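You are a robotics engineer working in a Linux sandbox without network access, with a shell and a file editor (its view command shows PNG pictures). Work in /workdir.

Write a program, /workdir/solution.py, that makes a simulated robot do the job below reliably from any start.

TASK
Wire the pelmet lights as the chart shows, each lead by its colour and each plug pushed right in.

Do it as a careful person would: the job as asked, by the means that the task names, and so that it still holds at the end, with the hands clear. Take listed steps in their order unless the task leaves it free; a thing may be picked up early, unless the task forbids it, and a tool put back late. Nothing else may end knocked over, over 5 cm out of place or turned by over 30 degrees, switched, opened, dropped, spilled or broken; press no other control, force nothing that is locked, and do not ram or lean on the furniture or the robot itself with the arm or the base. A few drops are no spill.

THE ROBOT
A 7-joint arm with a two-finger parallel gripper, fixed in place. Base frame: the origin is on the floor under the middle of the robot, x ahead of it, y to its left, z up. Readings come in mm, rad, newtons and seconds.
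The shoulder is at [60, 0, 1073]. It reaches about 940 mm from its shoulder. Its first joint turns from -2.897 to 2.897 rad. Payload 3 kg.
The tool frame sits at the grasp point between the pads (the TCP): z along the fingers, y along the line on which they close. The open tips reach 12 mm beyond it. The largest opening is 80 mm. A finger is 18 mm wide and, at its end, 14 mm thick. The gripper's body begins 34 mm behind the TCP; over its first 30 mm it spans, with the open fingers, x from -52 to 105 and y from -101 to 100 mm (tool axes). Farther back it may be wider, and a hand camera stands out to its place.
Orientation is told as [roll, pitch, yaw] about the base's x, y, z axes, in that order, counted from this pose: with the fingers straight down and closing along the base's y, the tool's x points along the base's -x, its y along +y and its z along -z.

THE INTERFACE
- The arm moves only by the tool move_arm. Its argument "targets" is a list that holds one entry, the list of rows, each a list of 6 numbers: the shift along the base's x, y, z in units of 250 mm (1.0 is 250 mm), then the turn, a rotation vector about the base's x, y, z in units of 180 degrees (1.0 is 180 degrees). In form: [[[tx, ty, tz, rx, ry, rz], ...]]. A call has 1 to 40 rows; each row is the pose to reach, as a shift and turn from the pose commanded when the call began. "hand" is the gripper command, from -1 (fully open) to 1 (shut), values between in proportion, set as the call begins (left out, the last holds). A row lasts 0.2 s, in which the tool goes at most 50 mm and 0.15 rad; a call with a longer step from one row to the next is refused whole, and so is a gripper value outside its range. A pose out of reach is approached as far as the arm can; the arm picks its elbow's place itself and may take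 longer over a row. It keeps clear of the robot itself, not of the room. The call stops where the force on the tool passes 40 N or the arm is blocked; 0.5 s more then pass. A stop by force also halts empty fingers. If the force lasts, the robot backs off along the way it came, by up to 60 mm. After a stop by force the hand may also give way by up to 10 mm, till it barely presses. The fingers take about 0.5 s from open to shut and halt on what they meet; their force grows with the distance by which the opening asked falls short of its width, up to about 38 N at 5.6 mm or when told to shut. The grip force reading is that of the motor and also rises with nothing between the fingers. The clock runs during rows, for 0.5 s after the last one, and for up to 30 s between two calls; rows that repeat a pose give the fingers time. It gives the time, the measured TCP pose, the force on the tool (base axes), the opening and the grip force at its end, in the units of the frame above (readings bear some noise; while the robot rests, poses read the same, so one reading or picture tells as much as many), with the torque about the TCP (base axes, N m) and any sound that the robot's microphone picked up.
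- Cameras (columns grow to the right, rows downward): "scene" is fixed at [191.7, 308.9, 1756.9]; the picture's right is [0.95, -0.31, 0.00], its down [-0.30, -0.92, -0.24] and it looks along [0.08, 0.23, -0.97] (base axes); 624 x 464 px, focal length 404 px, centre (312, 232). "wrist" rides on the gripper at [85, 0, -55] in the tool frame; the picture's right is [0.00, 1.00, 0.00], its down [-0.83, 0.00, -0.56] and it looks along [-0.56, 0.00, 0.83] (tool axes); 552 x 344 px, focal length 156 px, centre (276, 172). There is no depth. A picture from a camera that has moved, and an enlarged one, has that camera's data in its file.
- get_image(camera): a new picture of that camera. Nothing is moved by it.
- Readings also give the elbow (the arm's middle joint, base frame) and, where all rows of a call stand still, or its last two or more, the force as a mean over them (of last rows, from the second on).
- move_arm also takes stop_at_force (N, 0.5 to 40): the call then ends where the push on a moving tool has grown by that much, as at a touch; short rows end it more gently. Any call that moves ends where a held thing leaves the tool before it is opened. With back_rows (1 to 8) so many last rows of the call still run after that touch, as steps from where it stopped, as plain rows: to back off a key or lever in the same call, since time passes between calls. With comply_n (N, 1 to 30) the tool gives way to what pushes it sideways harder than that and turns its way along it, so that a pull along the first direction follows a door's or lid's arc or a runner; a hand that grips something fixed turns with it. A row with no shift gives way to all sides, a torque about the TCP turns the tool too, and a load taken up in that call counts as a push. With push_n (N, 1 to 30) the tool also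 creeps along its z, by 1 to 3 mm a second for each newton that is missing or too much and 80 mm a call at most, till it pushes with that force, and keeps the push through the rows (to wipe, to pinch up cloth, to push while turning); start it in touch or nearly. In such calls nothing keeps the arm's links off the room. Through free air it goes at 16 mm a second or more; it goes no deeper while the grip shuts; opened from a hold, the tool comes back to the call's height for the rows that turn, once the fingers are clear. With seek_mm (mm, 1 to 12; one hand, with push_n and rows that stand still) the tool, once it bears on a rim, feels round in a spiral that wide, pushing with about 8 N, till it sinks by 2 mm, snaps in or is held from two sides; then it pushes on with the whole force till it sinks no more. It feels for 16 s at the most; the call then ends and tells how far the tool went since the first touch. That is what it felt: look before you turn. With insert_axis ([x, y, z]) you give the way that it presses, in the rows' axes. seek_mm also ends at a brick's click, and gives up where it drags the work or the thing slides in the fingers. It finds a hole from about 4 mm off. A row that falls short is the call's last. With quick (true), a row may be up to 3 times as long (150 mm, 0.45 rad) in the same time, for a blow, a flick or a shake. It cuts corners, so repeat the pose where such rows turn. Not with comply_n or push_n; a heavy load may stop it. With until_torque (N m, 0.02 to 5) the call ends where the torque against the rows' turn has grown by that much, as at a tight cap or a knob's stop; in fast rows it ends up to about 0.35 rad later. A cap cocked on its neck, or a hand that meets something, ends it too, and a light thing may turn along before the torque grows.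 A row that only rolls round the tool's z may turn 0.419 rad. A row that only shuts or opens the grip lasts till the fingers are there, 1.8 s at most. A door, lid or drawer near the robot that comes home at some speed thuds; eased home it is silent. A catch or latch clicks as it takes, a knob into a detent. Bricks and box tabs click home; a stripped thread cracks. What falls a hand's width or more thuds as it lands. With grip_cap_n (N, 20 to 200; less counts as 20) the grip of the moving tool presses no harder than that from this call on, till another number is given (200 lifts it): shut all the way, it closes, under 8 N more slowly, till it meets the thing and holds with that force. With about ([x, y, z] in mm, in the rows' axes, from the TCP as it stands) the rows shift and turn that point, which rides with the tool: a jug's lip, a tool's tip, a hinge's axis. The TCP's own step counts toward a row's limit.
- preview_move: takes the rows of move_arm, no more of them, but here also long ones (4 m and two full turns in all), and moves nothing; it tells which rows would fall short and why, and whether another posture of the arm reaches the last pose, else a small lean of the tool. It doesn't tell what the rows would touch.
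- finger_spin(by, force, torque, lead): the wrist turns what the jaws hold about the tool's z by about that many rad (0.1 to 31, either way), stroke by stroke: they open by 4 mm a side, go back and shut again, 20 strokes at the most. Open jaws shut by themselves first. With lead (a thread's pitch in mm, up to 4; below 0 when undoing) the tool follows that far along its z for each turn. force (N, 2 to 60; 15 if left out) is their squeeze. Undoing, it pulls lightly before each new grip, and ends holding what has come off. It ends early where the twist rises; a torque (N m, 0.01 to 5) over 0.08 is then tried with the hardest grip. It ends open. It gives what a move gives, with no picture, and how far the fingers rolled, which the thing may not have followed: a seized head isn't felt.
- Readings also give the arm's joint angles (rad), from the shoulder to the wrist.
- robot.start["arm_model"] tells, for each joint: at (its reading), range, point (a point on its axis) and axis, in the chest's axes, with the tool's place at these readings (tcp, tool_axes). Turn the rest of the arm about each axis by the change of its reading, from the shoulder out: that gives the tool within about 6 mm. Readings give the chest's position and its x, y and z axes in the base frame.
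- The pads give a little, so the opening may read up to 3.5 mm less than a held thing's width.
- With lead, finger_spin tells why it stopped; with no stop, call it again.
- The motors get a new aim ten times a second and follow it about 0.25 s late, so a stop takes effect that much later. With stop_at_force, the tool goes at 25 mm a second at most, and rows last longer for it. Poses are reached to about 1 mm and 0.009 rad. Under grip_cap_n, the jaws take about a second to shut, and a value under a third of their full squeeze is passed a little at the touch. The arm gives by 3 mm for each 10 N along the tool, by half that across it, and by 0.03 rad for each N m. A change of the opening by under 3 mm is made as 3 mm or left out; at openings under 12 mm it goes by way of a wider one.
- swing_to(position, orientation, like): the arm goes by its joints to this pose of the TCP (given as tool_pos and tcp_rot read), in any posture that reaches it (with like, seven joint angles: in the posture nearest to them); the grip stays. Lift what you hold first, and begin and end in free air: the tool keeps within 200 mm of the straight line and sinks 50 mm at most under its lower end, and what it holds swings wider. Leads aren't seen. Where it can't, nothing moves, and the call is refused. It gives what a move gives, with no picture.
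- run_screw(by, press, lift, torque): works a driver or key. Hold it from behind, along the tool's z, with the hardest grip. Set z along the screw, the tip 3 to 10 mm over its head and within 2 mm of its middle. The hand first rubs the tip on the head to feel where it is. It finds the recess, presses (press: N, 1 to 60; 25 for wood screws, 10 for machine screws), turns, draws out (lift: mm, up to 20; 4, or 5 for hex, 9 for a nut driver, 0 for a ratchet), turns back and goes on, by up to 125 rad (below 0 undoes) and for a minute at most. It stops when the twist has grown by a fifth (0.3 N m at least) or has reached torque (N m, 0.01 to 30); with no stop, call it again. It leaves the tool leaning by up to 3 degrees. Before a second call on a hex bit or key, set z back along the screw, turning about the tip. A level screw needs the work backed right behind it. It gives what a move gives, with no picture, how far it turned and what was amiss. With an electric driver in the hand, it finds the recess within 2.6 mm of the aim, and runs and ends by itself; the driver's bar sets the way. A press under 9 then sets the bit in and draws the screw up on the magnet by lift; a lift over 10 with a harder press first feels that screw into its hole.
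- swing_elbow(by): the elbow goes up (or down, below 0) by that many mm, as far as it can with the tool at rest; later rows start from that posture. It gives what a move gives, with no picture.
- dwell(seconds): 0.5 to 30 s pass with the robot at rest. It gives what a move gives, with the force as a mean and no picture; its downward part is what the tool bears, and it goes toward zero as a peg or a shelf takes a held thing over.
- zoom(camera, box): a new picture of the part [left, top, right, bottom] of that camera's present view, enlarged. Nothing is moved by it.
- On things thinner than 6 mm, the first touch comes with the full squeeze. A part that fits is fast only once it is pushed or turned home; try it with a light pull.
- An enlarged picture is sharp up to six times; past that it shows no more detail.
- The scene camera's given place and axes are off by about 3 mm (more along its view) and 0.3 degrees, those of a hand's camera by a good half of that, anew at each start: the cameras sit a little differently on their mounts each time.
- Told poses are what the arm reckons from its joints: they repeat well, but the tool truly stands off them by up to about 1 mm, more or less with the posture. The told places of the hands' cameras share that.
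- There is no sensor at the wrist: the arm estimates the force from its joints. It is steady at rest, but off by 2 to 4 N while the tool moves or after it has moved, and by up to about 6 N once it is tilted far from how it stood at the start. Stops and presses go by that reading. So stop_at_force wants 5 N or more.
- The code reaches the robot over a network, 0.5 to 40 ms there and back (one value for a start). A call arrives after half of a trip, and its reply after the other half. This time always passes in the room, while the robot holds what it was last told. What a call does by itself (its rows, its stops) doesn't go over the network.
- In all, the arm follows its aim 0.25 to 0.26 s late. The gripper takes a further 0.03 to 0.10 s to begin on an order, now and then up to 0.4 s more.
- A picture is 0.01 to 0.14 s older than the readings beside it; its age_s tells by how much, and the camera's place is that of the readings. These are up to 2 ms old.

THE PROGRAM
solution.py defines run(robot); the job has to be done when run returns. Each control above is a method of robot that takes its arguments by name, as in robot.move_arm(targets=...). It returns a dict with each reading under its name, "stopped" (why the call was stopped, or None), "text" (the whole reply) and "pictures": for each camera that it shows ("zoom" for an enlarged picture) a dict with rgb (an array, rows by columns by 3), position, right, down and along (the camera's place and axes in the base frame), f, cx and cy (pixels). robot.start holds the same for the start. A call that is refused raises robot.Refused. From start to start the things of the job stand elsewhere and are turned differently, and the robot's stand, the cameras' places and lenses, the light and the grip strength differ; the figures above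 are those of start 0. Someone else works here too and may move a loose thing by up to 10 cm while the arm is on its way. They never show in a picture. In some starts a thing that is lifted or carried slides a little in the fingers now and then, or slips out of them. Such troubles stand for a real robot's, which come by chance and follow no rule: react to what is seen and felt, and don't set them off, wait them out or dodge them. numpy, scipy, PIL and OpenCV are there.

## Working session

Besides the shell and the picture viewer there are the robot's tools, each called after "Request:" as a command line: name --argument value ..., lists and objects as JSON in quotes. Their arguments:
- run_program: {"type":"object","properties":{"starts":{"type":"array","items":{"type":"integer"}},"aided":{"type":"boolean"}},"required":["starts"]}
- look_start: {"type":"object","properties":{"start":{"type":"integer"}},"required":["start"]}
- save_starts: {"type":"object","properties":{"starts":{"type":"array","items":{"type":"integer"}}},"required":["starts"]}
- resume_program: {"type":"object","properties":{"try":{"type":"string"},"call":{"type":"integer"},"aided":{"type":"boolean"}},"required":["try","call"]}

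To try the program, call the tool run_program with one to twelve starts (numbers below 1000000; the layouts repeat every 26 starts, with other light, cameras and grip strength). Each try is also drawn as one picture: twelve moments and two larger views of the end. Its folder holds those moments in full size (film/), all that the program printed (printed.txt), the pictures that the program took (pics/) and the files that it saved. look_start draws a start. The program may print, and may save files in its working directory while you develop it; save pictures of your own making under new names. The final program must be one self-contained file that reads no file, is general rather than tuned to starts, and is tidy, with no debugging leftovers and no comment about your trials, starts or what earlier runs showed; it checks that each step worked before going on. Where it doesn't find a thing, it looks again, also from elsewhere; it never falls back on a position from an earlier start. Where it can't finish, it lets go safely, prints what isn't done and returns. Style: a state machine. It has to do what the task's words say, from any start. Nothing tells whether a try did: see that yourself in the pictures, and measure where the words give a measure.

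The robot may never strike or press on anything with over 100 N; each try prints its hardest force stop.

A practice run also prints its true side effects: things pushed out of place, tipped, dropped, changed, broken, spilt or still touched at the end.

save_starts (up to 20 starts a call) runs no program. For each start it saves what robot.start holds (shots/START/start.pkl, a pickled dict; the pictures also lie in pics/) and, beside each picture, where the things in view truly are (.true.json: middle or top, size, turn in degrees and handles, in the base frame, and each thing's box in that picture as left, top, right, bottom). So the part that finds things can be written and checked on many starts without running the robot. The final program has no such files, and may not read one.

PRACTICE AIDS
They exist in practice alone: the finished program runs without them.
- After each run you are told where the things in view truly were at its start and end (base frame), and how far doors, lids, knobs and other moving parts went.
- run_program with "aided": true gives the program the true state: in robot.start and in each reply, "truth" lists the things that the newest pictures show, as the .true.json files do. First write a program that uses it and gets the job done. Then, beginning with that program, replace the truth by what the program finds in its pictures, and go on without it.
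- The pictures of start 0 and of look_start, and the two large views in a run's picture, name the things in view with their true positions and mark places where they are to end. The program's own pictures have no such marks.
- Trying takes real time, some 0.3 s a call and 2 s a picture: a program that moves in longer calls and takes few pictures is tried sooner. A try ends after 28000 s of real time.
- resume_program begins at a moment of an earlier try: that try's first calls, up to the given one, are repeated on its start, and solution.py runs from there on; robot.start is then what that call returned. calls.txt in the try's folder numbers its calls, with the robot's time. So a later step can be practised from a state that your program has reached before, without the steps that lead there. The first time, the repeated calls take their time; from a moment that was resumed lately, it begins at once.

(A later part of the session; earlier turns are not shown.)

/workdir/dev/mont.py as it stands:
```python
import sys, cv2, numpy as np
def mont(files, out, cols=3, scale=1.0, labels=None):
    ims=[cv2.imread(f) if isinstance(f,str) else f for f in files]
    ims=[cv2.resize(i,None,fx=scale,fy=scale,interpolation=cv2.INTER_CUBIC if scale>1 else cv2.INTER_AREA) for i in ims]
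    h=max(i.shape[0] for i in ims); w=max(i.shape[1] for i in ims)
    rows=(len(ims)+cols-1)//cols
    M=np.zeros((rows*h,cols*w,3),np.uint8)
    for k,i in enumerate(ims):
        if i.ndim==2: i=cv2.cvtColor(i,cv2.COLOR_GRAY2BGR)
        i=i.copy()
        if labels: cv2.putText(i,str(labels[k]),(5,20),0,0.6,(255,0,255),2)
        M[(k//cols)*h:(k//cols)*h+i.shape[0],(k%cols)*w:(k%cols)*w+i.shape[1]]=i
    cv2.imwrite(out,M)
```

```bash
cd /workdir && cat > solution.py <<'E'
import os, numpy as np
def run(robot):
    print(os.getcwd(), os.listdir('.'), os.path.exists('/workdir/dev'))
    print([a for a in dir(robot) if not a.startswith('_')])
    for box in ([80,130,290,286],[230,130,440,286],[340,120,550,276],[230,200,334,277],[320,195,424,272],[240,150,344,227],[100,140,204,217]):
        r=robot.zoom(camera='scene',box=box)
        print(r['text'])
        p=r['pictures']['zoom']
        print({k:(v if k!='rgb' else v.shape) for k,v in p.items()})
    r=robot.zoom(camera='wrist',box=[180,150,380,300])
    p=r['pictures']['zoom']
    print({k:(v if k!='rgb' else v.shape) for k,v in p.items()})
    r=robot.zoom(camera='wrist',box=[0,0,552,344])
    p=r['pictures']['zoom']
    print({k:(v if k!='rgb' else v.shape) for k,v in p.items()})
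    r=robot.zoom(camera='wrist',box=[0,0,200,40])
    p=r['pictures']['zoom']
    print({k:(v if k!='rgb' else v.shape) for k,v in p.items()})
    r=robot.get_image(camera='wrist')
    print(r.keys(), r['text'])
    r=robot.move_arm(targets=[[[0,0,0.04,0,0,0]]])
    print(r.keys(), r['text'], r['pictures'].keys())
    r=robot.preview_move(targets=[[[0,0,0.04,0,0,0],[2,2,-1,0,0,0]]])
    print(r)
E
```

```text
(no output)
```

Request:
run_program --starts '[4]'

```text
start 4: the program ran to its end; ended at 1 s after 13 calls; force stops 0; side effects: none; picture: runs/005_start4/film.png
truly, at the start (base frame, mm): black lead middle [584.0, 570.0, 743.0]; black plug middle [443.0, 523.0, 747.0], turned -132.0 degrees; black plug middle [421.0, 564.0, 747.0], turned -171.0 degrees; red lead middle [113.0, 516.0, 743.0]; red plug middle [244.0, 425.0, 747.0], turned 75.0 degrees; red plug middle [264.0, 466.0, 747.0], turned -115.0 degrees; blue lead middle [579.0, 418.0, 743.0]; blue plug middle [420.0, 425.0, 747.0], turned -110.0 degrees; blue plug middle [429.0, 470.0, 747.0], turned -95.0 degrees; yellow lead middle [132.0, 643.0, 743.0]; yellow plug middle [240.0, 526.0, 747.0], turned -132.0 degrees; yellow plug middle [269.0, 562.0, 747.0], turned 74.0 degrees
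truly, at the end (base frame, mm): black lead middle [584.0, 570.0, 743.0]; black plug middle [443.0, 523.0, 747.0], turned -132.0 degrees; black plug middle [421.0, 564.0, 747.0], turned -171.0 degrees; red lead middle [113.0, 516.0, 743.0]; red plug middle [244.0, 425.0, 747.0], turned 75.0 degrees; red plug middle [264.0, 466.0, 747.0], turned -115.0 degrees; blue lead middle [579.0, 418.0, 743.0]; blue plug middle [420.0, 425.0, 747.0], turned -110.0 degrees; blue plug middle [429.0, 470.0, 747.0], turned -95.0 degrees; yellow lead middle [132.0, 643.0, 743.0]; yellow plug middle [240.0, 526.0, 747.0], turned -132.0 degrees; yellow plug middle [269.0, 562.0, 747.0], turned 74.0 degrees
]), 'f': 3083.1, 'cx': -48.0, 'cy': 223.0, 'age_s': 0.094, 'rgb': (464, 624, 3)}
6.00 times; it has an f, cx and cy of its own
{'position': array([ 314.1,  133.4, 1760.6]), 'right': array([ 0.996 , -0.0897,  0.    ]), 'down': array([-0.0831, -0.9235, -0.3745]), 'along': array([ 0.0336,  0.373 , -0.9272]), 'f': 3083.1, 'cx': 432.0, 'cy': 493.0, 'age_s': 0.058, 'rgb': (464, 624, 3)}
6.00 times; it has an f, cx and cy of its own
{'position': array([ 314.1,  133.4, 1760.6]), 'right': array([ 0.996 , -0.0897,  0.    ]), 'down': array([-0.0831, -0.9235, -0.3745]), 'along': array([ 0.0336,  0.373 , -0.9272]), 'f': 3083.1, 'cx': 1272.0, 'cy': 553.0, 'age_s': 0.088, 'rgb': (464, 624, 3)}
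{'position': array([ 285.9,   80. , 1169.9]), 'right': array([-1.5e-03,  1.0e+00,  6.0e-04]), 'down': array([8.271e-01, 8.000e-04, 5.619e-01]), 'along': array([ 0.562 ,  0.0014, -0.8271]), 'f': 357.9, 'cx': 266.8, 'cy': 50.5, 'age_s': 0.031, 'rgb': (344, 552, 3)}
{'position': array([ 286. ,   80. , 1169.9]), 'right': array([-1.4e-03,  1.0e+00,  7.0e-04]), 'down': array([8.271e-01, 8.000e-04, 5.619e-01]), 'along': array([ 0.562 ,  0.0014, -0.8271]), 'f': 156.1, 'cx': 276.0, 'cy': 172.0, 'age_s': 0.028, 'rgb': (344, 552, 3)}
{'position': array([ 286. ,   80. , 1169.9]), 'right': array([-1.4e-03,  1.0e+00,  7.0e-04]), 'down': array([8.271e-01, 8.000e-04, 5.619e-01]), 'along': array([ 0.562 ,  0.0014, -0.8271]), 'f': 430.8, 'cx': 761.8, 'cy': 474.7, 'age_s': 0.048, 'rgb': (344, 552, 3)}
dict_keys(['stopped', 'text', 'taken', 'pictures']) taken
dict_keys(['stopped', 'text', 'time', 'tool_pos', 'tcp_rot', 'force', 'torque', 'opening', 'grip_force', 'joint angles', 'elbow', "joints allow a turn about the tool's z of", 'chest position', 'chest axes', 'pictures']) time: 1.1
tool_pos: [371.9, 80.3, 1123.6]
tcp_rot: [0.0, -0.002, 0.0]
force: [0.8, 1.6, 1.8]
torque: [-0.16, 0.14, 0.06]
opening: 79.9
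grip_force: 0.1
joint angles: [0.347, -0.763, -0.079, 2.615, -0.058, 1.286, 0.305]
elbow: [-86.8, -60.0, 1357.9]
joints allow a turn about the tool's z of: [1.92, -4.887]
chest position: [-0.1, 0.2, 1073.2]
chest axes: [[1.0, 0.0, 0.0], [0.0, 1.0, 0.0], [0.0, 0.0, 1.0]] dict_keys([])
{'stopped': None, 'text': 'would fall short: row 2 (row 2: the arm is stretched; short by 211.0 mm and 0.0 rad; no clear posture reaches the last pose from here)', 'would fall short': 'row 2 (row 2: the arm is stretched; short by 211.0 mm and 0.0 rad; no clear posture reaches the last pose from here)', 'pictures': {}}
```

```bash
cd /workdir && ls runs/005_start4 runs/005_start4/pics; head -c 700 runs/005_start4/printed.txt; cat runs/005_start4/calls.txt; python3 -c "
import sys,glob; sys.path.insert(0,'dev')
from mont import *
f=sorted(glob.glob('runs/005_start4/pics/*zoom*.png'))
mont(f[:9],'dev/m0.png',3,1)
"
```

```text
runs/005_start4:
calls.txt
film
film.png
pics
printed.txt
solution.py

runs/005_start4/pics:
000_scene.json
000_scene.png
000_wrist.json
000_wrist.png
001_zoom.json
001_zoom.png
002_zoom.json
002_zoom.png
003_zoom.json
003_zoom.png
004_zoom.json
004_zoom.png
005_zoom.json
005_zoom.png
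006_zoom.json
006_zoom.png
007_zoom.json
007_zoom.png
008_zoom.json
008_zoom.png
009_zoom.json
009_zoom.png
010_zoom.json
010_zoom.png
011_wrist.json
011_wrist.png
/workdir/runs/005_start4 ['.link', 'solution.py', 'printed.txt', 'pics'] True
['Refused', 'start']
2.97 times; it has an f, cx and cy of its own
{'position': array([ 314.1,  133.4, 1760.6]), 'right': array([ 0.996 , -0.0897,  0.    ]), 'down': array([-0.0831, -0.9235, -0.3745]), 'along': array([ 0.0336,  0.373 , -0.9272]), 'f': 1526.9, 'cx': 689.4, 'cy': 303.3, 'age_s': 0.088, 'rgb': (464, 624, 3)}
2.97 times; it has an f, cx and cy of its own
{'position': array([ 314.1,  133.4, 1760.6]), 'right': array([ 0.996 , -0.0897,  0.    ]), 'down': array([-0.0831, -0.9235, -0.3745]), 'along': array([ 0.0336,  0.373 , -0.9272]), 'f': 1526.9, 'cx': 243.7, 'cy': 303.3, 'age_s': 0.118, 'rgb': (464, 624,1 0.0 s zoom
2 0.1 s zoom
3 0.1 s zoom
4 0.1 s zoom
5 0.2 s zoom
6 0.2 s zoom
7 0.2 s zoom
8 0.3 s zoom
9 0.3 s zoom
10 0.3 s zoom
11 0.4 s get_image
12 1.1 s move_arm
13 1.1 s preview_move
```

View /workdir/dev/m0.png

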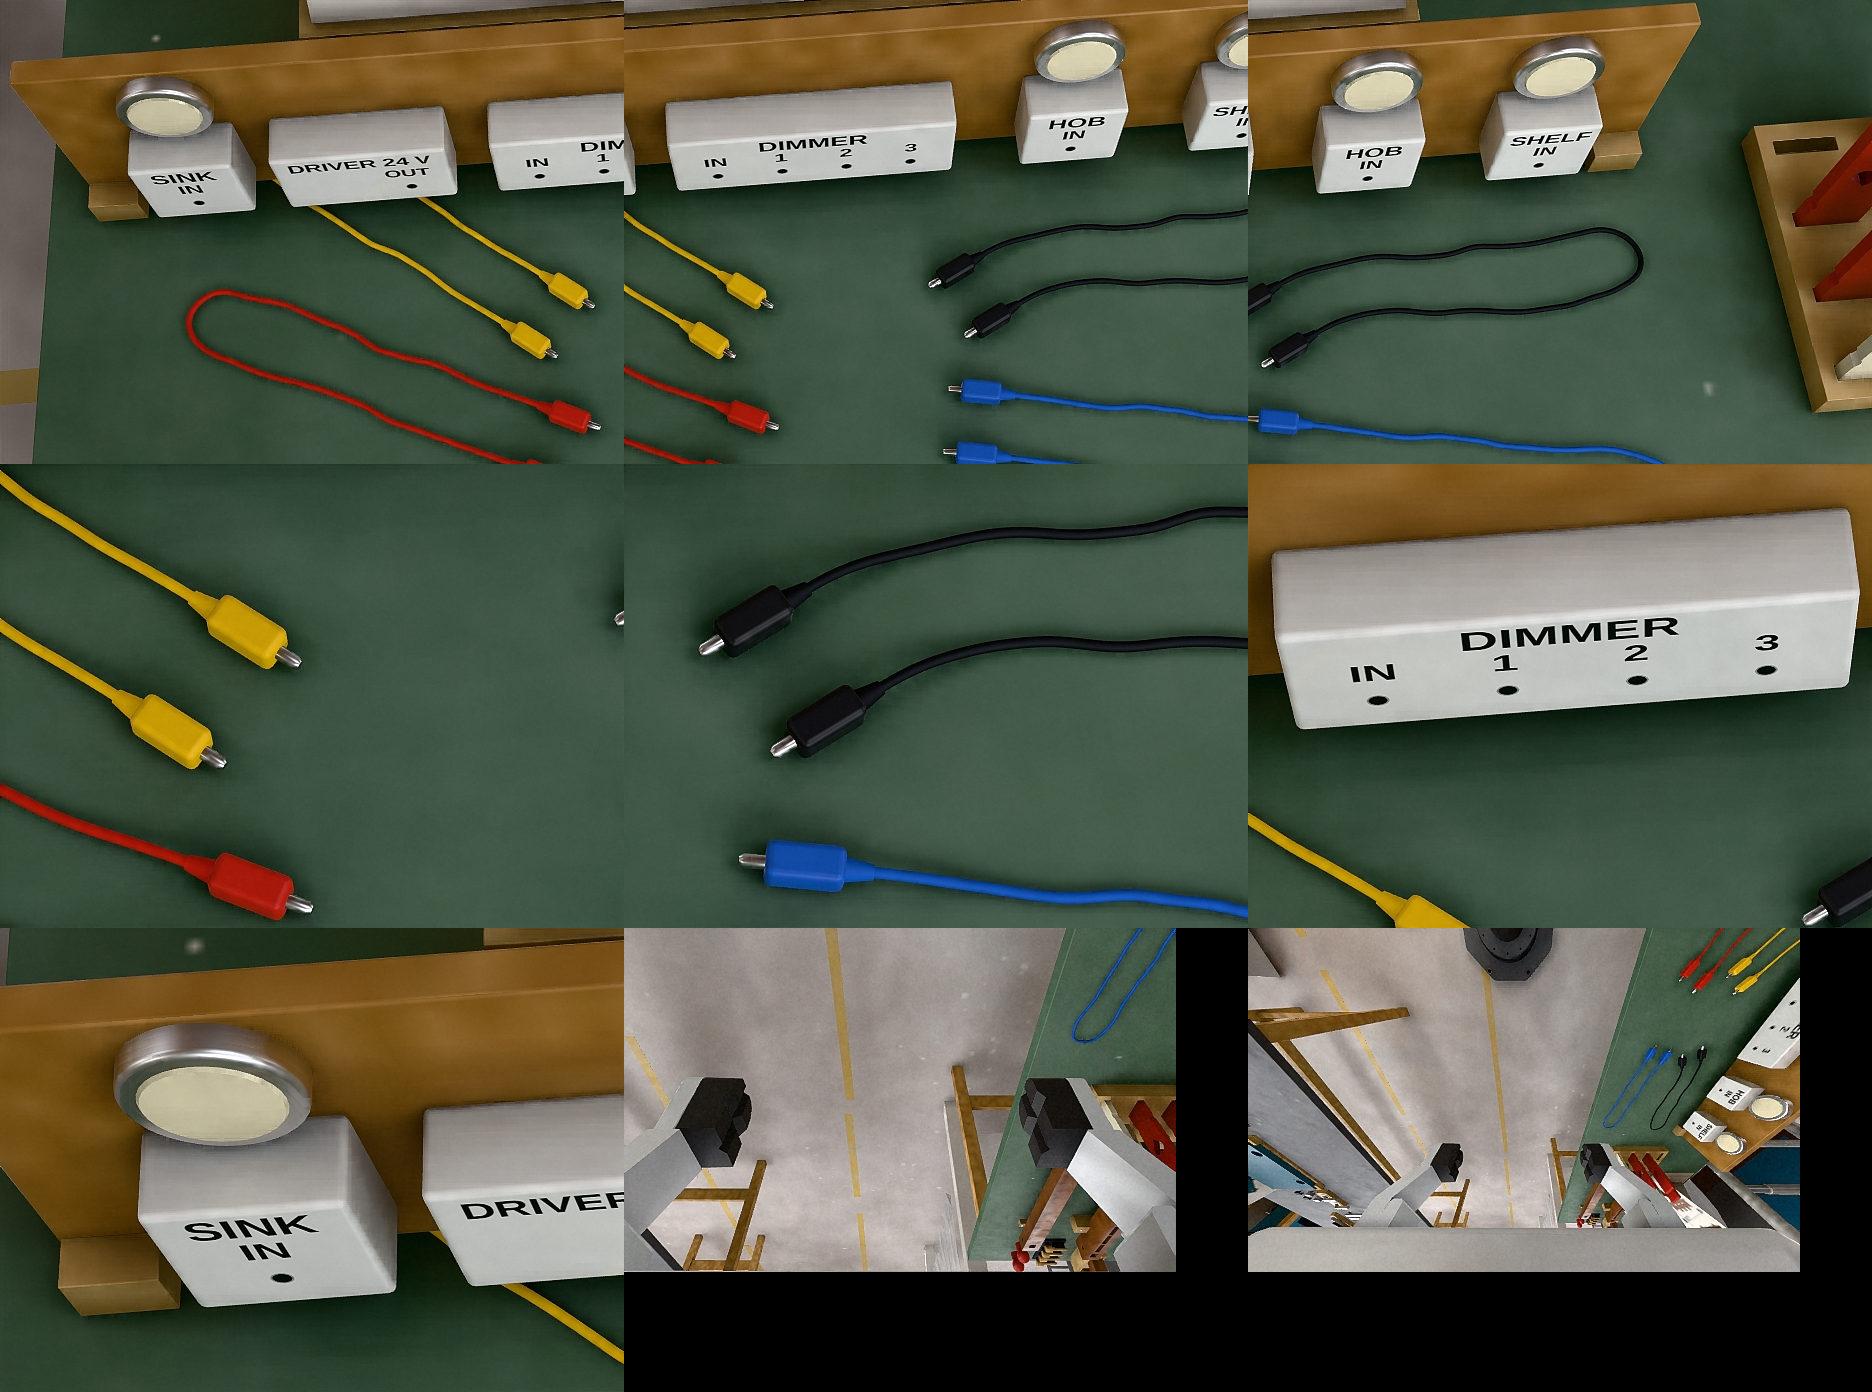

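View /workdir/runs/005_start4/film.png

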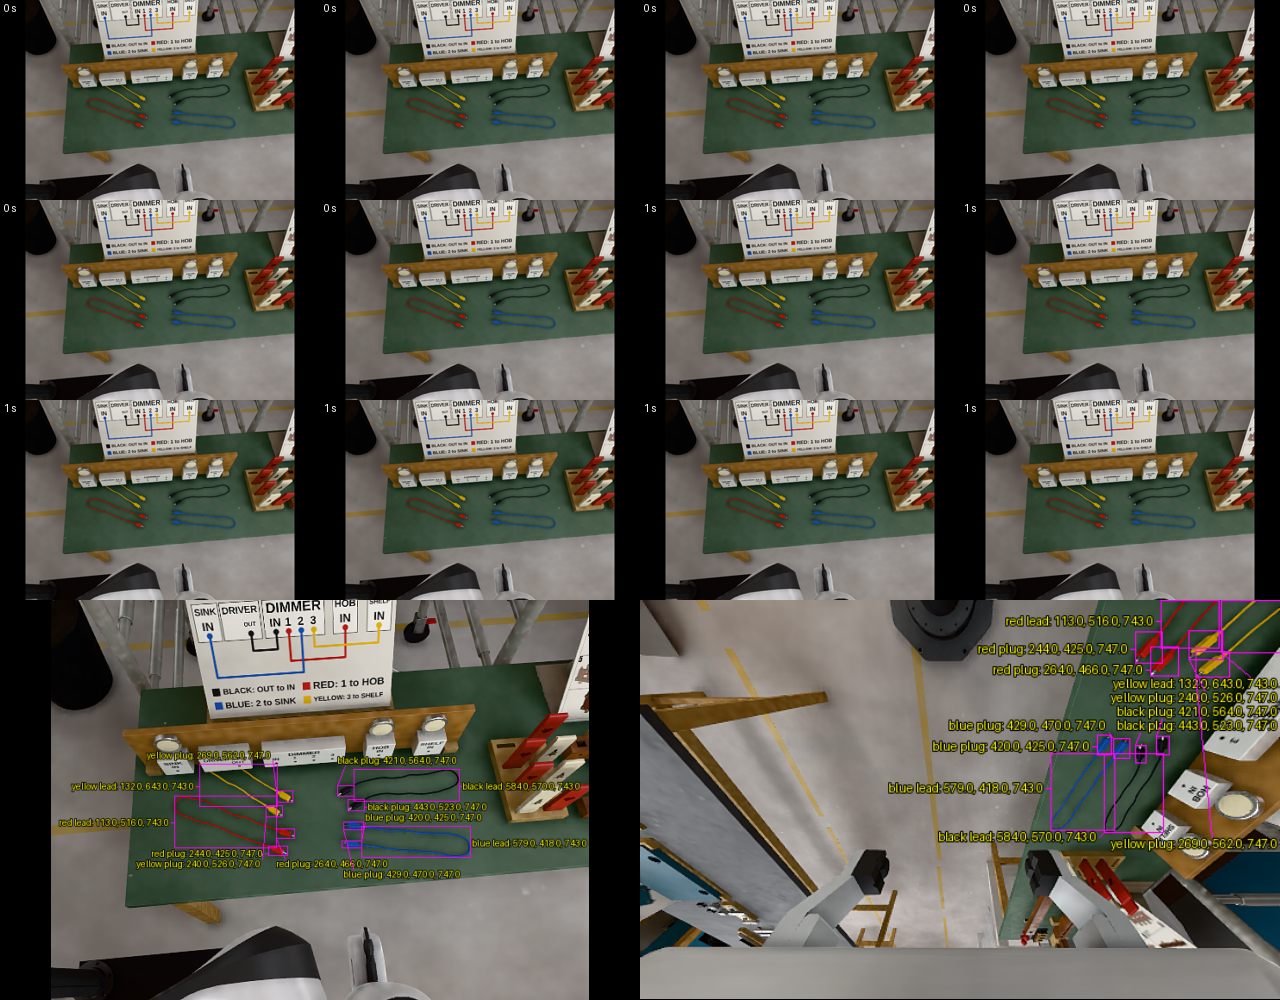

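```bash
cd /workdir && cat > dev/lib.py <<'E'
import numpy as np, cv2, json, glob
from scipy.spatial.transform import Rotation as Rot
R0=np.diag([-1.,1,-1])
UP=np.array([0,0,1.])
def rot_of(rpy): return Rot.from_euler('xyz',rpy).as_matrix()@R0
def rpy_of(R): return Rot.from_matrix(R@R0).as_euler('xyz')
def frame(a,tilt):
    """tool axes: -x along a (horizontal), z leaning by tilt deg towards a"""
    a=np.array(a,float); a/=np.linalg.norm(a); t=np.radians(tilt)
    z=-np.cos(t)*UP+np.sin(t)*a
    x=-(np.cos(t)*a+np.sin(t)*UP)
    return np.c_[x,np.cross(z,x),z]
class Arm:
    def __init__(s,robot):
        s.r=robot; s.take(robot.start)
    def take(s,d):
        s.d=d; s.p=np.array(d['tool_pos']); s.R=rot_of(d['tcp_rot']); s.q=np.array(d['joint angles']); s.f=np.array(d['force'])
        return d
    def go(s,p,R=None,step=40,astep=0.13,hold=1,**kw):
        p=np.array(p,float); R=s.R if R is None else R
        dp=p-s.p; rv=Rot.from_matrix(R@s.R.T).as_rotvec()
        n=int(max(1,np.ceil(np.linalg.norm(dp)/step),np.ceil(np.linalg.norm(rv)/astep)))
        n=min(n,40-hold)
        rows=[list(np.r_[dp*k/n/250,rv*k/n/np.pi]) for k in list(range(1,n+1))+[n]*hold]
        d=s.take(s.r.move_arm(targets=[rows],**kw))
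        print('go',np.round(p,1),'->',s.p,'f',s.f,'open',d['opening'],'q',s.q,'stop',d['stopped'],flush=True)
        return d
def load(f):
    j=json.load(open(f.replace('.png','.json')))
    c={k:(np.array(v) if isinstance(v,list) else v) for k,v in j.items()}
    c['rgb']=cv2.imread(f)[:,:,::-1].copy()
    return c
def ray(c,u,v):
    d=c['along']+c['right']*(u-c['cx'])/c['f']+c['down']*(v-c['cy'])/c['f']
    return d/np.linalg.norm(d)
def proj(c,P):
    d=np.asarray(P,float)-c['position']; z=d@c['along']
    return np.stack([c['cx']+c['f']*(d@c['right'])/z,c['cy']+c['f']*(d@c['down'])/z],-1)
def tri(obs):
    A=np.zeros((3,3)); b=np.zeros(3)
    for c,u,v in obs:
        d=ray(c,u,v); M=np.eye(3)-np.outer(d,d); A+=M; b+=M@c['position']
    P=np.linalg.solve(A,b)
    return P,[np.round(proj(c,P)-[u,v],1) for c,u,v in obs]
def onplane(c,u,v,n,k):
    d=ray(c,u,v); n=np.array(n,float)
    return c['position']+d*(k-c['position']@n)/(d@n)
def box_at(c,P,w):
    u,v=proj(c,P); H,W=c['rgb'].shape[:2]; h=w*H/W
    return [float(u-w/2),float(v-h/2),float(u+w/2),float(v+h/2)]
E
cat > solution.py <<'E'
import sys; sys.path.insert(0,'/workdir/dev')
from lib import *
def run(robot):
    A=Arm(robot)
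    sc=robot.start['pictures']['scene']
    Y=[0,1,0]
    A.go([350,350,1000],frame(Y,30))
    A.go([350,400,900],frame(Y,45))
    robot.get_image(camera='wrist')
    robot.zoom(camera='scene',box=box_at(sc,A.p+[0,-50,40],200))
    A.go([150,450,900],frame(Y,45))
    robot.get_image(camera='wrist')
    A.go([520,450,900],frame(Y,45))
    robot.get_image(camera='wrist')
    A.go([350,400,1000],frame(Y,45))
    robot.get_image(camera='wrist')
    # hand in profile for the scene camera
    A.go([350,400,1100],frame(Y,0))
    for R in (Rot.from_euler('x',-60,degrees=True).as_matrix()@frame([1,0,0],0)@np.eye(3),):
        pass
    v=np.array([350,400,1100.])-sc['position']; v/=np.linalg.norm(v)
    z=np.cross(v,[1,0,0]); z/=np.linalg.norm(z); z*=np.sign(z[1])
    x=np.cross(v,z); 
    R=np.c_[x,v,z]
    if R[0,0]>0: R=np.c_[-x,-v,z]
    print(R)
    print(robot.swing_to(position=[350,400,1100],orientation=list(rpy_of(R)))['text'])
    robot.get_image(camera='scene')
    robot.zoom(camera='scene',box=box_at(sc,np.array([350,400,1100.])-60*z,260))
    robot.zoom(camera='scene',box=box_at(sc,np.array([350,400,1100.])-20*z,110))
    robot.zoom(camera='wrist',box=[180,190,272,260])
E
```

```text
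(no output)
```

Request:
run_program --starts '[4]'

```text
start 4: the program ran to its end; ended at 18 s after 16 calls; force stops 0; side effects: none; picture: runs/006_start4/film.png
truly, at the start (base frame, mm): black lead middle [584.0, 570.0, 743.0]; black plug middle [443.0, 523.0, 747.0], turned -132.0 degrees; black plug middle [421.0, 564.0, 747.0], turned -171.0 degrees; red lead middle [113.0, 516.0, 743.0]; red plug middle [244.0, 425.0, 747.0], turned 75.0 degrees; red plug middle [264.0, 466.0, 747.0], turned -115.0 degrees; blue lead middle [579.0, 418.0, 743.0]; blue plug middle [420.0, 425.0, 747.0], turned -110.0 degrees; blue plug middle [429.0, 470.0, 747.0], turned -95.0 degrees; yellow lead middle [132.0, 643.0, 743.0]; yellow plug middle [240.0, 526.0, 747.0], turned -132.0 degrees; yellow plug middle [269.0, 562.0, 747.0], turned 74.0 degrees
truly, at the end (base frame, mm): black lead middle [584.0, 570.0, 743.0]; black plug middle [443.0, 523.0, 747.0], turned -132.0 degrees; black plug middle [421.0, 564.0, 747.0], turned -171.0 degrees; red lead middle [113.0, 516.0, 743.0]; red plug middle [264.0, 466.0, 747.0], turned -115.0 degrees; blue lead middle [579.0, 418.0, 743.0]; blue plug middle [429.0, 470.0, 747.0], turned -95.0 degrees; yellow lead middle [132.0, 643.0, 743.0]; yellow plug middle [240.0, 526.0, 747.0], turned -132.0 degrees; yellow plug middle [269.0, 562.0, 747.0], turned 74.0 degrees; wiring chart middle [325.0, 809.0, 1013.0], turned 0.0 degrees
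go [ 350.  350. 1000.] -> [350.1 349.8 999.5] f [1.5 0.4 2.8] open 79.9 q [ 1.395 -0.347 -0.564  2.724  0.478  0.356 -1.173] stop None
go [350. 400. 900.] -> [349.4 400.3 900.5] f [0.1 3.5 2.9] open 79.9 q [ 2.204  0.298 -1.306  2.546  1.911  0.716 -2.278] stop None
go [150. 450. 900.] -> [150.6 449.7 899.7] f [-0.2  1.4  1.8] open 79.9 q [ 2.536  0.068 -1.11   2.564  2.587  0.274 -2.656] stop None
go [520. 450. 900.] -> [520.  449.7 899.6] f [-0.7  0.3  1.9] open 79.9 q [ 1.599  0.709 -1.016  2.051  1.784  1.03  -2.07 ] stop None
go [ 350.  400. 1000.] -> [ 349.8  400.5 1000.9] f [1.  2.8 2.1] open 79.9 q [ 1.977 -0.353 -1.009  2.62   1.148  0.175 -1.761] stop None
go [ 350.  400. 1100.] -> [ 350.   399.3 1100. ] f [0.5 1.7 1.1] open 79.9 q [ 1.241 -0.195 -0.283  2.208 -0.061  1.115 -0.581] stop None
[[-0.99873257 -0.05033144 -0.        ]
 [ 0.01883628 -0.37377053  0.92732992]
 [-0.04667385  0.92615459  0.37424486]]
time: 17.6
tool_pos: [349.6, 400.1, 1100.0]
tcp_rot: [1.956, -0.045, -0.019]
force: [0.0, 4.8, 3.0]
torque: [-0.06, 0.05, -0.18]
opening: 79.9
grip_force: 0.1
joint angles: [2.147, -1.241, -1.499, 2.623, 1.866, 0.637, -1.689]
elbow: [291.1, -203.9, 1181.0]
chest position: [0.0, 0.2, 1073.2]
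chest axes: [[1.0, 0.0001, -0.0001], [-0.0001, 1.0, 0.0], [0.0001, 0.0, 1.0]]
```

```bash
cd /workdir && ls runs/006_start4/pics/*.png; python3 -c "
import sys,glob; sys.path.insert(0,'dev')
from mont import *
f=sorted(glob.glob('runs/006_start4/pics/*.png'))[2:]
mont(f[:9],'dev/m0.png',3,1,[x[-13:-4] for x in f])
"
```

```text
runs/006_start4/pics/000_scene.png
runs/006_start4/pics/000_wrist.png
runs/006_start4/pics/004_wrist.png
runs/006_start4/pics/005_zoom.png
runs/006_start4/pics/007_wrist.png
runs/006_start4/pics/009_wrist.png
runs/006_start4/pics/012_wrist.png
runs/006_start4/pics/016_scene.png
runs/006_start4/pics/017_zoom.png
runs/006_start4/pics/018_zoom.png
runs/006_start4/pics/019_zoom.png
```

View /workdir/dev/m0.png

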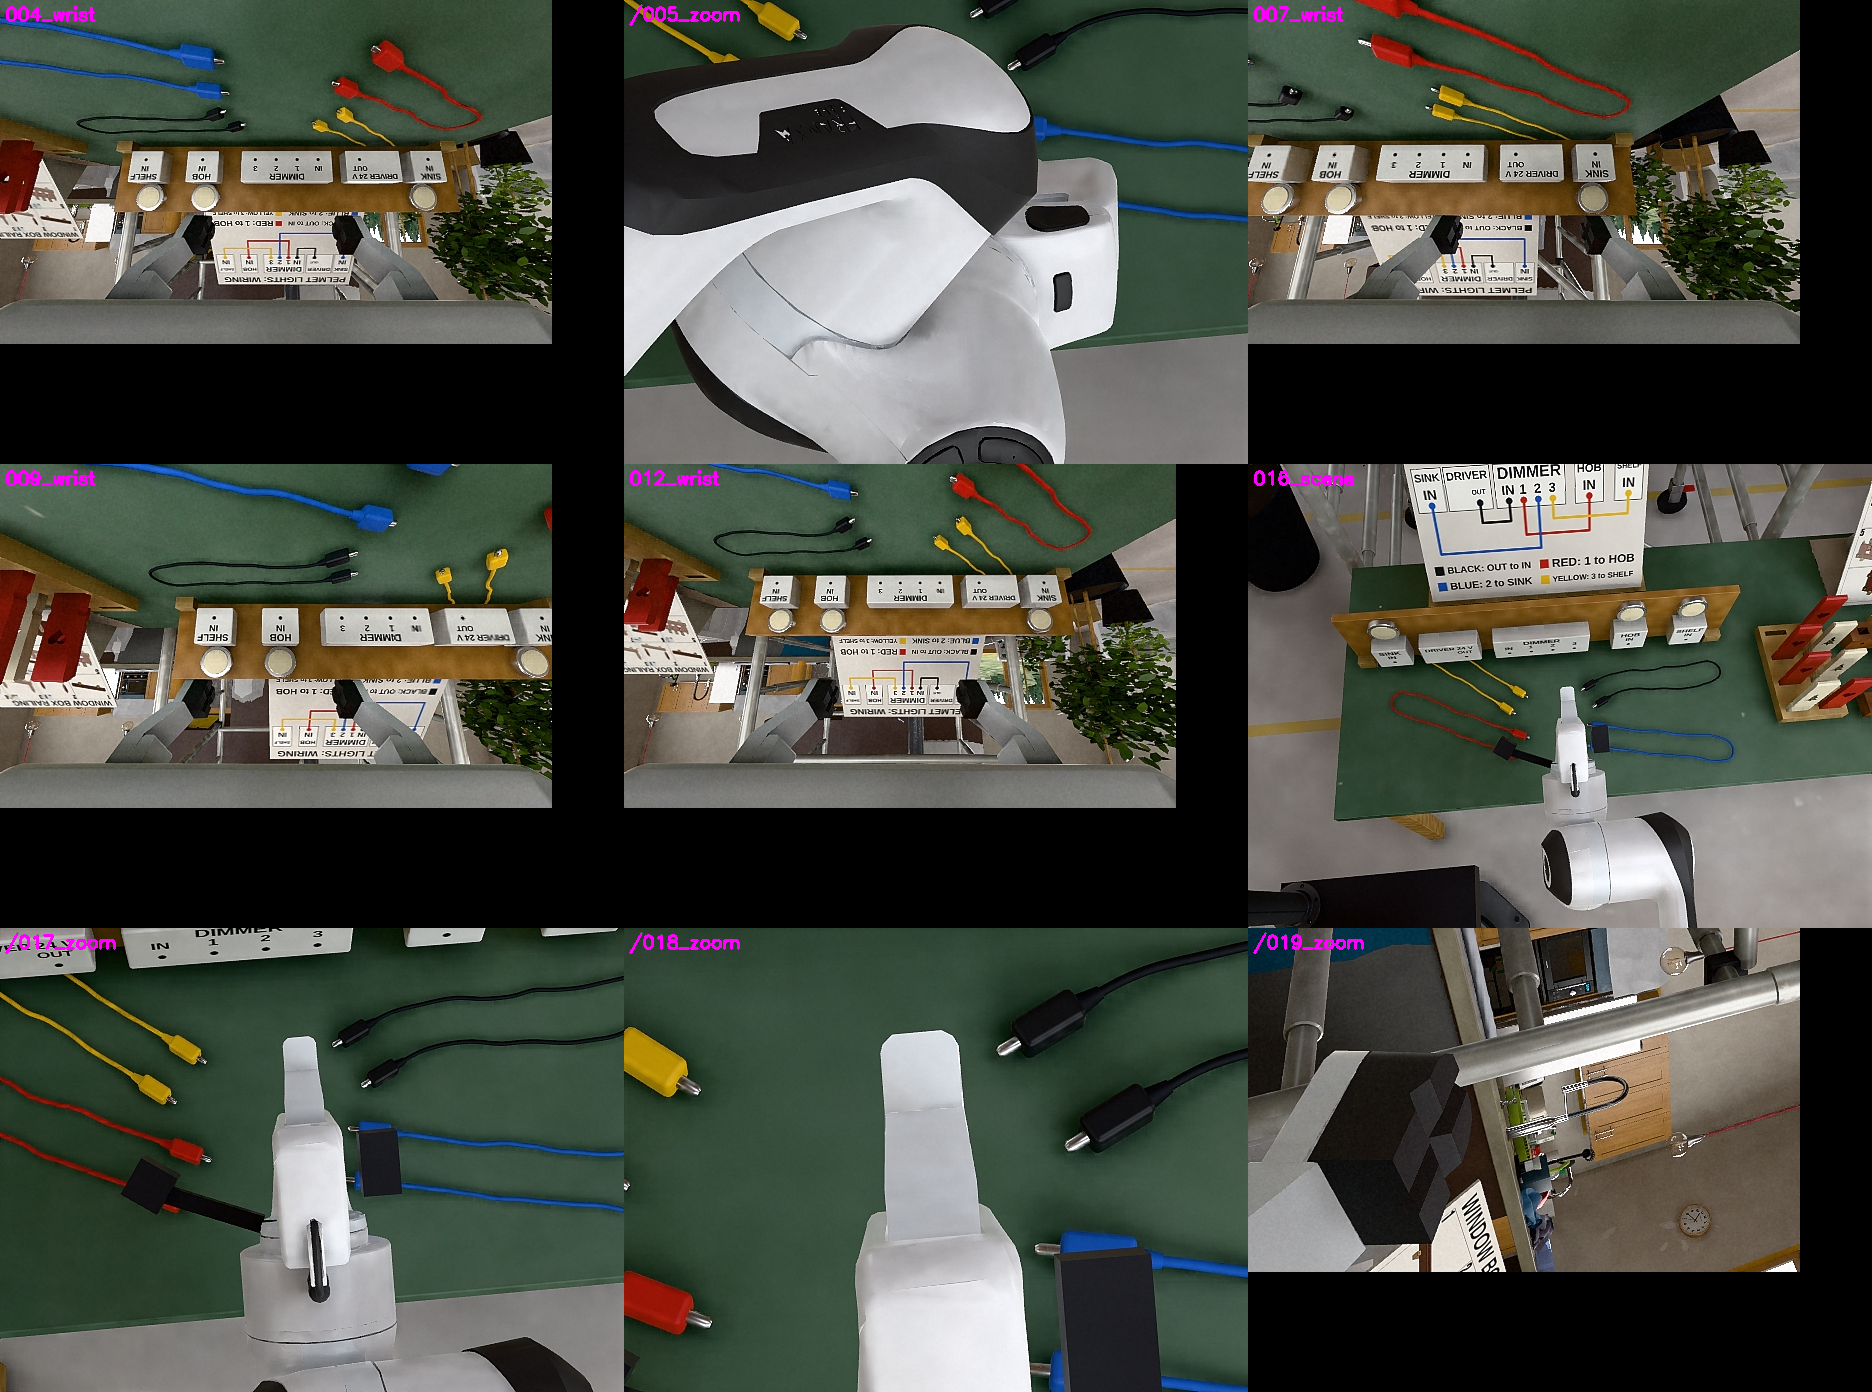

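```bash
cd /workdir && cat > dev/geo.py <<'E'
import sys; sys.path.insert(0,'dev')
from lib import *
from mont import mont
D='runs/006_start4/pics/'
W=[load(D+n+'_wrist.png') for n in ('004','007','009','012')]
obs={'sink':[(428,160),(344,155),None,(420.5,118.5)],
 'out':[(359,160),(268,154.5),(463,153.5),(356,119)],
 'in':[(318,159.5),(220,154.5),(416,153.5),(318,119)],
 '1':[(296.5,159.5),(196,154.5),(391.5,153.5),(298,119)],
 '2':[(276,159.5),(171,154.5),(367,153.5),(278,119)],
 '3':[(255,159.5),(147,154),(342,153.5),(258,119)],
 'hob':[(202,159.5),(86,154),(281,153.5),(208,119)],
 'shelf':[(146,159.5),(21,154),(214,153.5),(155,119)]}
def refine(c,u,v):
    g=c['rgb'].astype(float).mean(2); 
    for _ in range(3):
        i,j=int(round(v-.5)),int(round(u-.5)); p=g[i-2:i+3,j-2:j+3]; w=np.clip(np.percentile(p,70)-p-15,0,None)
        yy,xx=np.mgrid[i-2:i+3,j-2:j+3]; u=(w*xx).sum()/w.sum()+.5; v=(w*yy).sum()/w.sum()+.5
    return u,v
for k,o in obs.items():
    P,e=tri([(c,*refine(c,*x)) for c,x in zip(W,o) if x])
    print(k,np.round(P,1),e)
E
python3 dev/geo.py
```

```text
sink [ 15.  634.  791.9] [array([ 0., -0.]), array([0.1, 0.1]), array([-0.1, -0.1])]
out [165.  634.2 791.7] [array([0.1, 0.1]), array([-0. ,  0.2]), array([-0.1, -0.2]), array([-0., -0.])]
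in [256.  634.4 791.5] [array([0. , 0.1]), array([-0. ,  0.2]), array([-0.1, -0.2]), array([ 0., -0.])]
1 [302.  634.7 791.3] [array([0. , 0.1]), array([-0. ,  0.2]), array([-0.1, -0.2]), array([-0., -0.])]
2 [348.  634.8 791.2] [array([0.1, 0.1]), array([0. , 0.2]), array([-0. , -0.2]), array([-0.1, -0.1])]
3 [394.1 634.9 791.1] [array([0. , 0.1]), array([-0. ,  0.2]), array([-0.1, -0.2]), array([ 0. , -0.1])]
hob [510.6 635.5 790.7] [array([0., 0.]), array([-0. ,  0.2]), array([-0.1, -0.2]), array([ 0., -0.])]
shelf [636.3 636.1 790.4] [array([-0. ,  0.1]), array([0.1, 0.2]), array([ 0. , -0.2]), array([-0., -0.])]
```

```bash
cd /workdir && cat > dev/geo2.py <<'E'
import sys; sys.path.insert(0,'dev')
from lib import *
from mont import mont
D='runs/006_start4/pics/'
W=[load(D+n+'_wrist.png') for n in ('004','012')]
S=[load(f'runs/005_start4/pics/00{n}_zoom.png') for n in (1,2,3)]
def ortho(c,y,s=2.4):
    X,Z=np.meshgrid(np.arange(-70,720,1/s),np.arange(915,730,-1/s))
    uv=proj(c,np.stack([X,X*0+y,Z],-1)).astype(np.float32)-.5
    im=cv2.remap(c['rgb'][:,:,::-1].copy(),uv[...,0],uv[...,1],cv2.INTER_CUBIC)
    for z in range(740,915,20):
        cv2.line(im,(0,int((915-z)*s)),(25,int((915-z)*s)),(255,0,255),1); cv2.putText(im,str(z),(28,int((915-z)*s)+4),0,.4,(255,0,255))
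        for x in range(-40,720,20): cv2.circle(im,(int((x+70)*s),int((915-z)*s)),1,(255,0,255),-1)
    for x in range(0,720,40): cv2.putText(im,str(x),(int((x+70)*s)-10,12),0,.4,(255,0,255))
    return im
mont([ortho(W[0],635),ortho(W[0],675),ortho(W[1],675)],'dev/m0.png',1)
E
python3 dev/geo2.py
```

```text
(no output)
```

View /workdir/dev/m0.png

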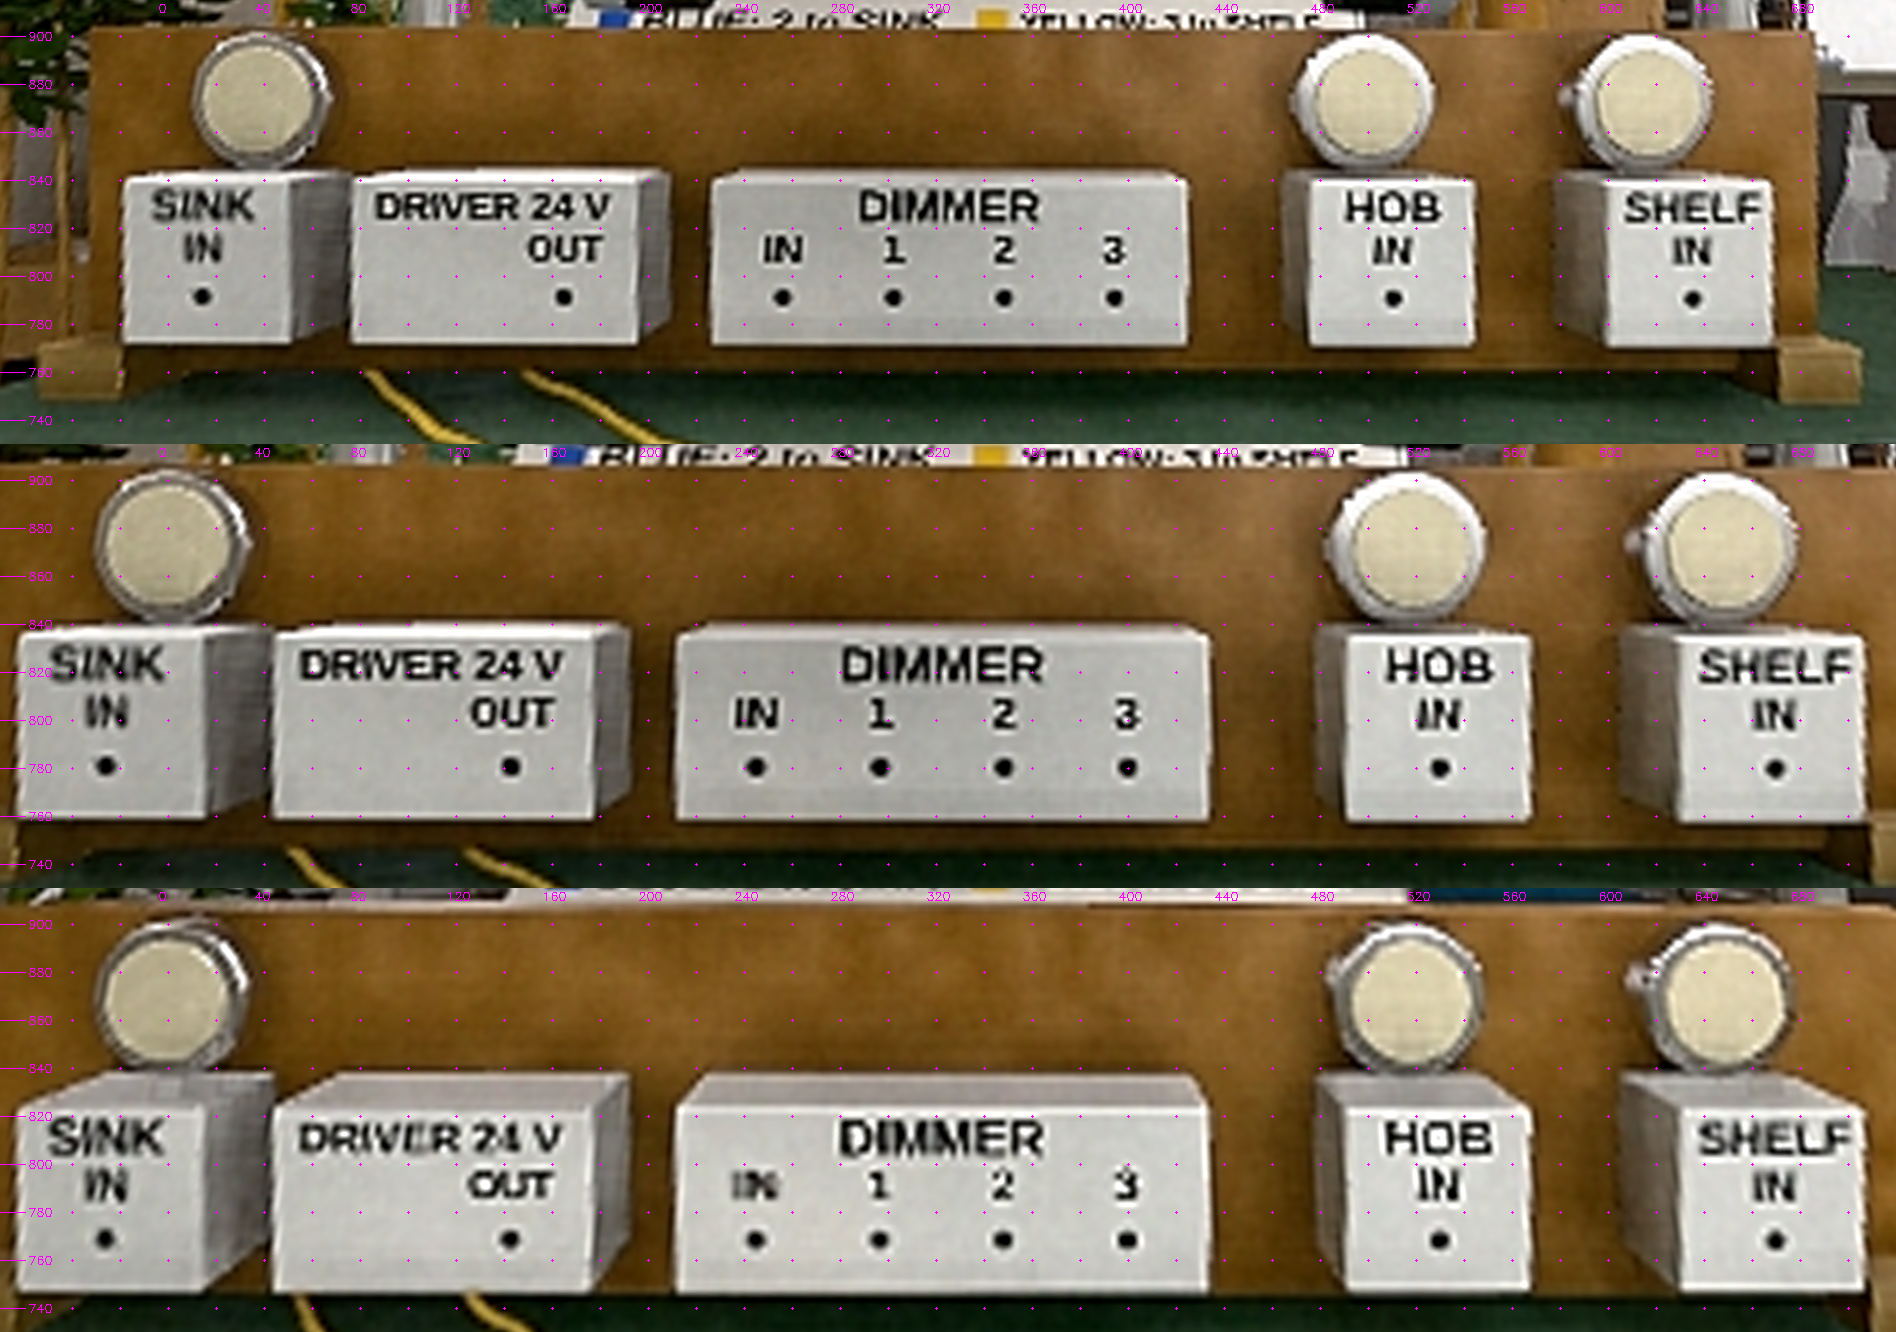

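```bash
cd /workdir && cat > dev/geo3.py <<'E'
import sys; sys.path.insert(0,'dev')
from lib import *
from mont import mont
c=load('runs/005_start4/pics/000_scene.png')
for uv in [(86,356),(620,322),(104,106),(560,75)]: print(onplane(c,*uv,[0,0,1],740))
def top(c,x0,x1,y0,y1,z,s):
    X,Y=np.meshgrid(np.arange(x0,x1,1/s),np.arange(y1,y0,-1/s))
    uv=proj(c,np.stack([X,Y,X*0+z],-1)).astype(np.float32)-.5
    im=cv2.remap(c['rgb'][:,:,::-1].copy(),uv[...,0],uv[...,1],cv2.INTER_CUBIC)
    for x in range(x0,x1,5):
        for y in range(y0,y1,5): cv2.circle(im,(int((x-x0)*s),int((y1-y)*s)),1+(x%10==0 and y%10==0),(255,0,255),-1)
    for x in range(x0,x1,10): cv2.putText(im,str(x),(int((x-x0)*s)-10,12),0,.4,(255,0,255))
    return im
c=load('runs/005_start4/pics/005_zoom.png')
a=top(c,390,490,445,495,747,9)
# hand profile
c=load('runs/006_start4/pics/017_zoom.png'); c2=load('runs/006_start4/pics/018_zoom.png')
p=np.array([349.6, 400.1, 1100.0]); R=rot_of([1.956, -0.045, -0.019])
def prof(c,y,s=4.5,x0=-80,x1=130,z0=-130,z1=30):
    X,Z=np.meshgrid(np.arange(x0,x1,1/s),np.arange(z0,z1,1/s))
    uv=proj(c,p+np.stack([X,X*0+y,Z],-1)@R.T).astype(np.float32)-.5
    im=cv2.remap(c['rgb'][:,:,::-1].copy(),uv[...,0],uv[...,1],cv2.INTER_CUBIC)
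    for x in range(x0,x1,10):
        for z in range(z0,z1,10): cv2.circle(im,(int((x-x0)*s),int((z-z0)*s)),1+(x==0 or z==0),(255,0,255),-1)
    for x in range(x0,x1,20): cv2.putText(im,str(x),(int((x-x0)*s)-10,12),0,.4,(255,0,255))
    for z in range(z0,z1,10): cv2.putText(im,str(z),(0,int((z-z0)*s)+4),0,.4,(255,0,255))
    return im
mont([a,prof(c,-13)],'dev/m0.png',2)
E
python3 dev/geo3.py
cat > solution.py <<'E'
import sys; sys.path.insert(0,'/workdir/dev')
from lib import *
def run(robot):
    A=Arm(robot)
    Y=[0,1,0]
    P=np.array([335,470,0.])
    A.go(P+[0,0,900],frame(Y,0),hand=-0.0)
    flip=np.diag([-1.,-1,1])
    for tilt in (0,15,25,38,45,-25,-48,-55):
        R=frame(Y,tilt)
        A.go(P+[0,0,830],R)
        A.go(P+[0,0,775 if abs(tilt)<40 else 790],R)
        d=A.go(P+[0,0,740],R,step=2,stop_at_force=5)
        print('TILT',tilt,d['tool_pos'],d['tcp_rot'],d['force'],d['torque'])
        A.go(P+[0,0,830],R)
E
```

```text
[-111.63303519  323.58027125  740.        ]
[947.34475985 295.3181257  740.        ]
[-112.46921668  910.08891022  740.        ]
[991.716168   901.68417073 740.        ]
```

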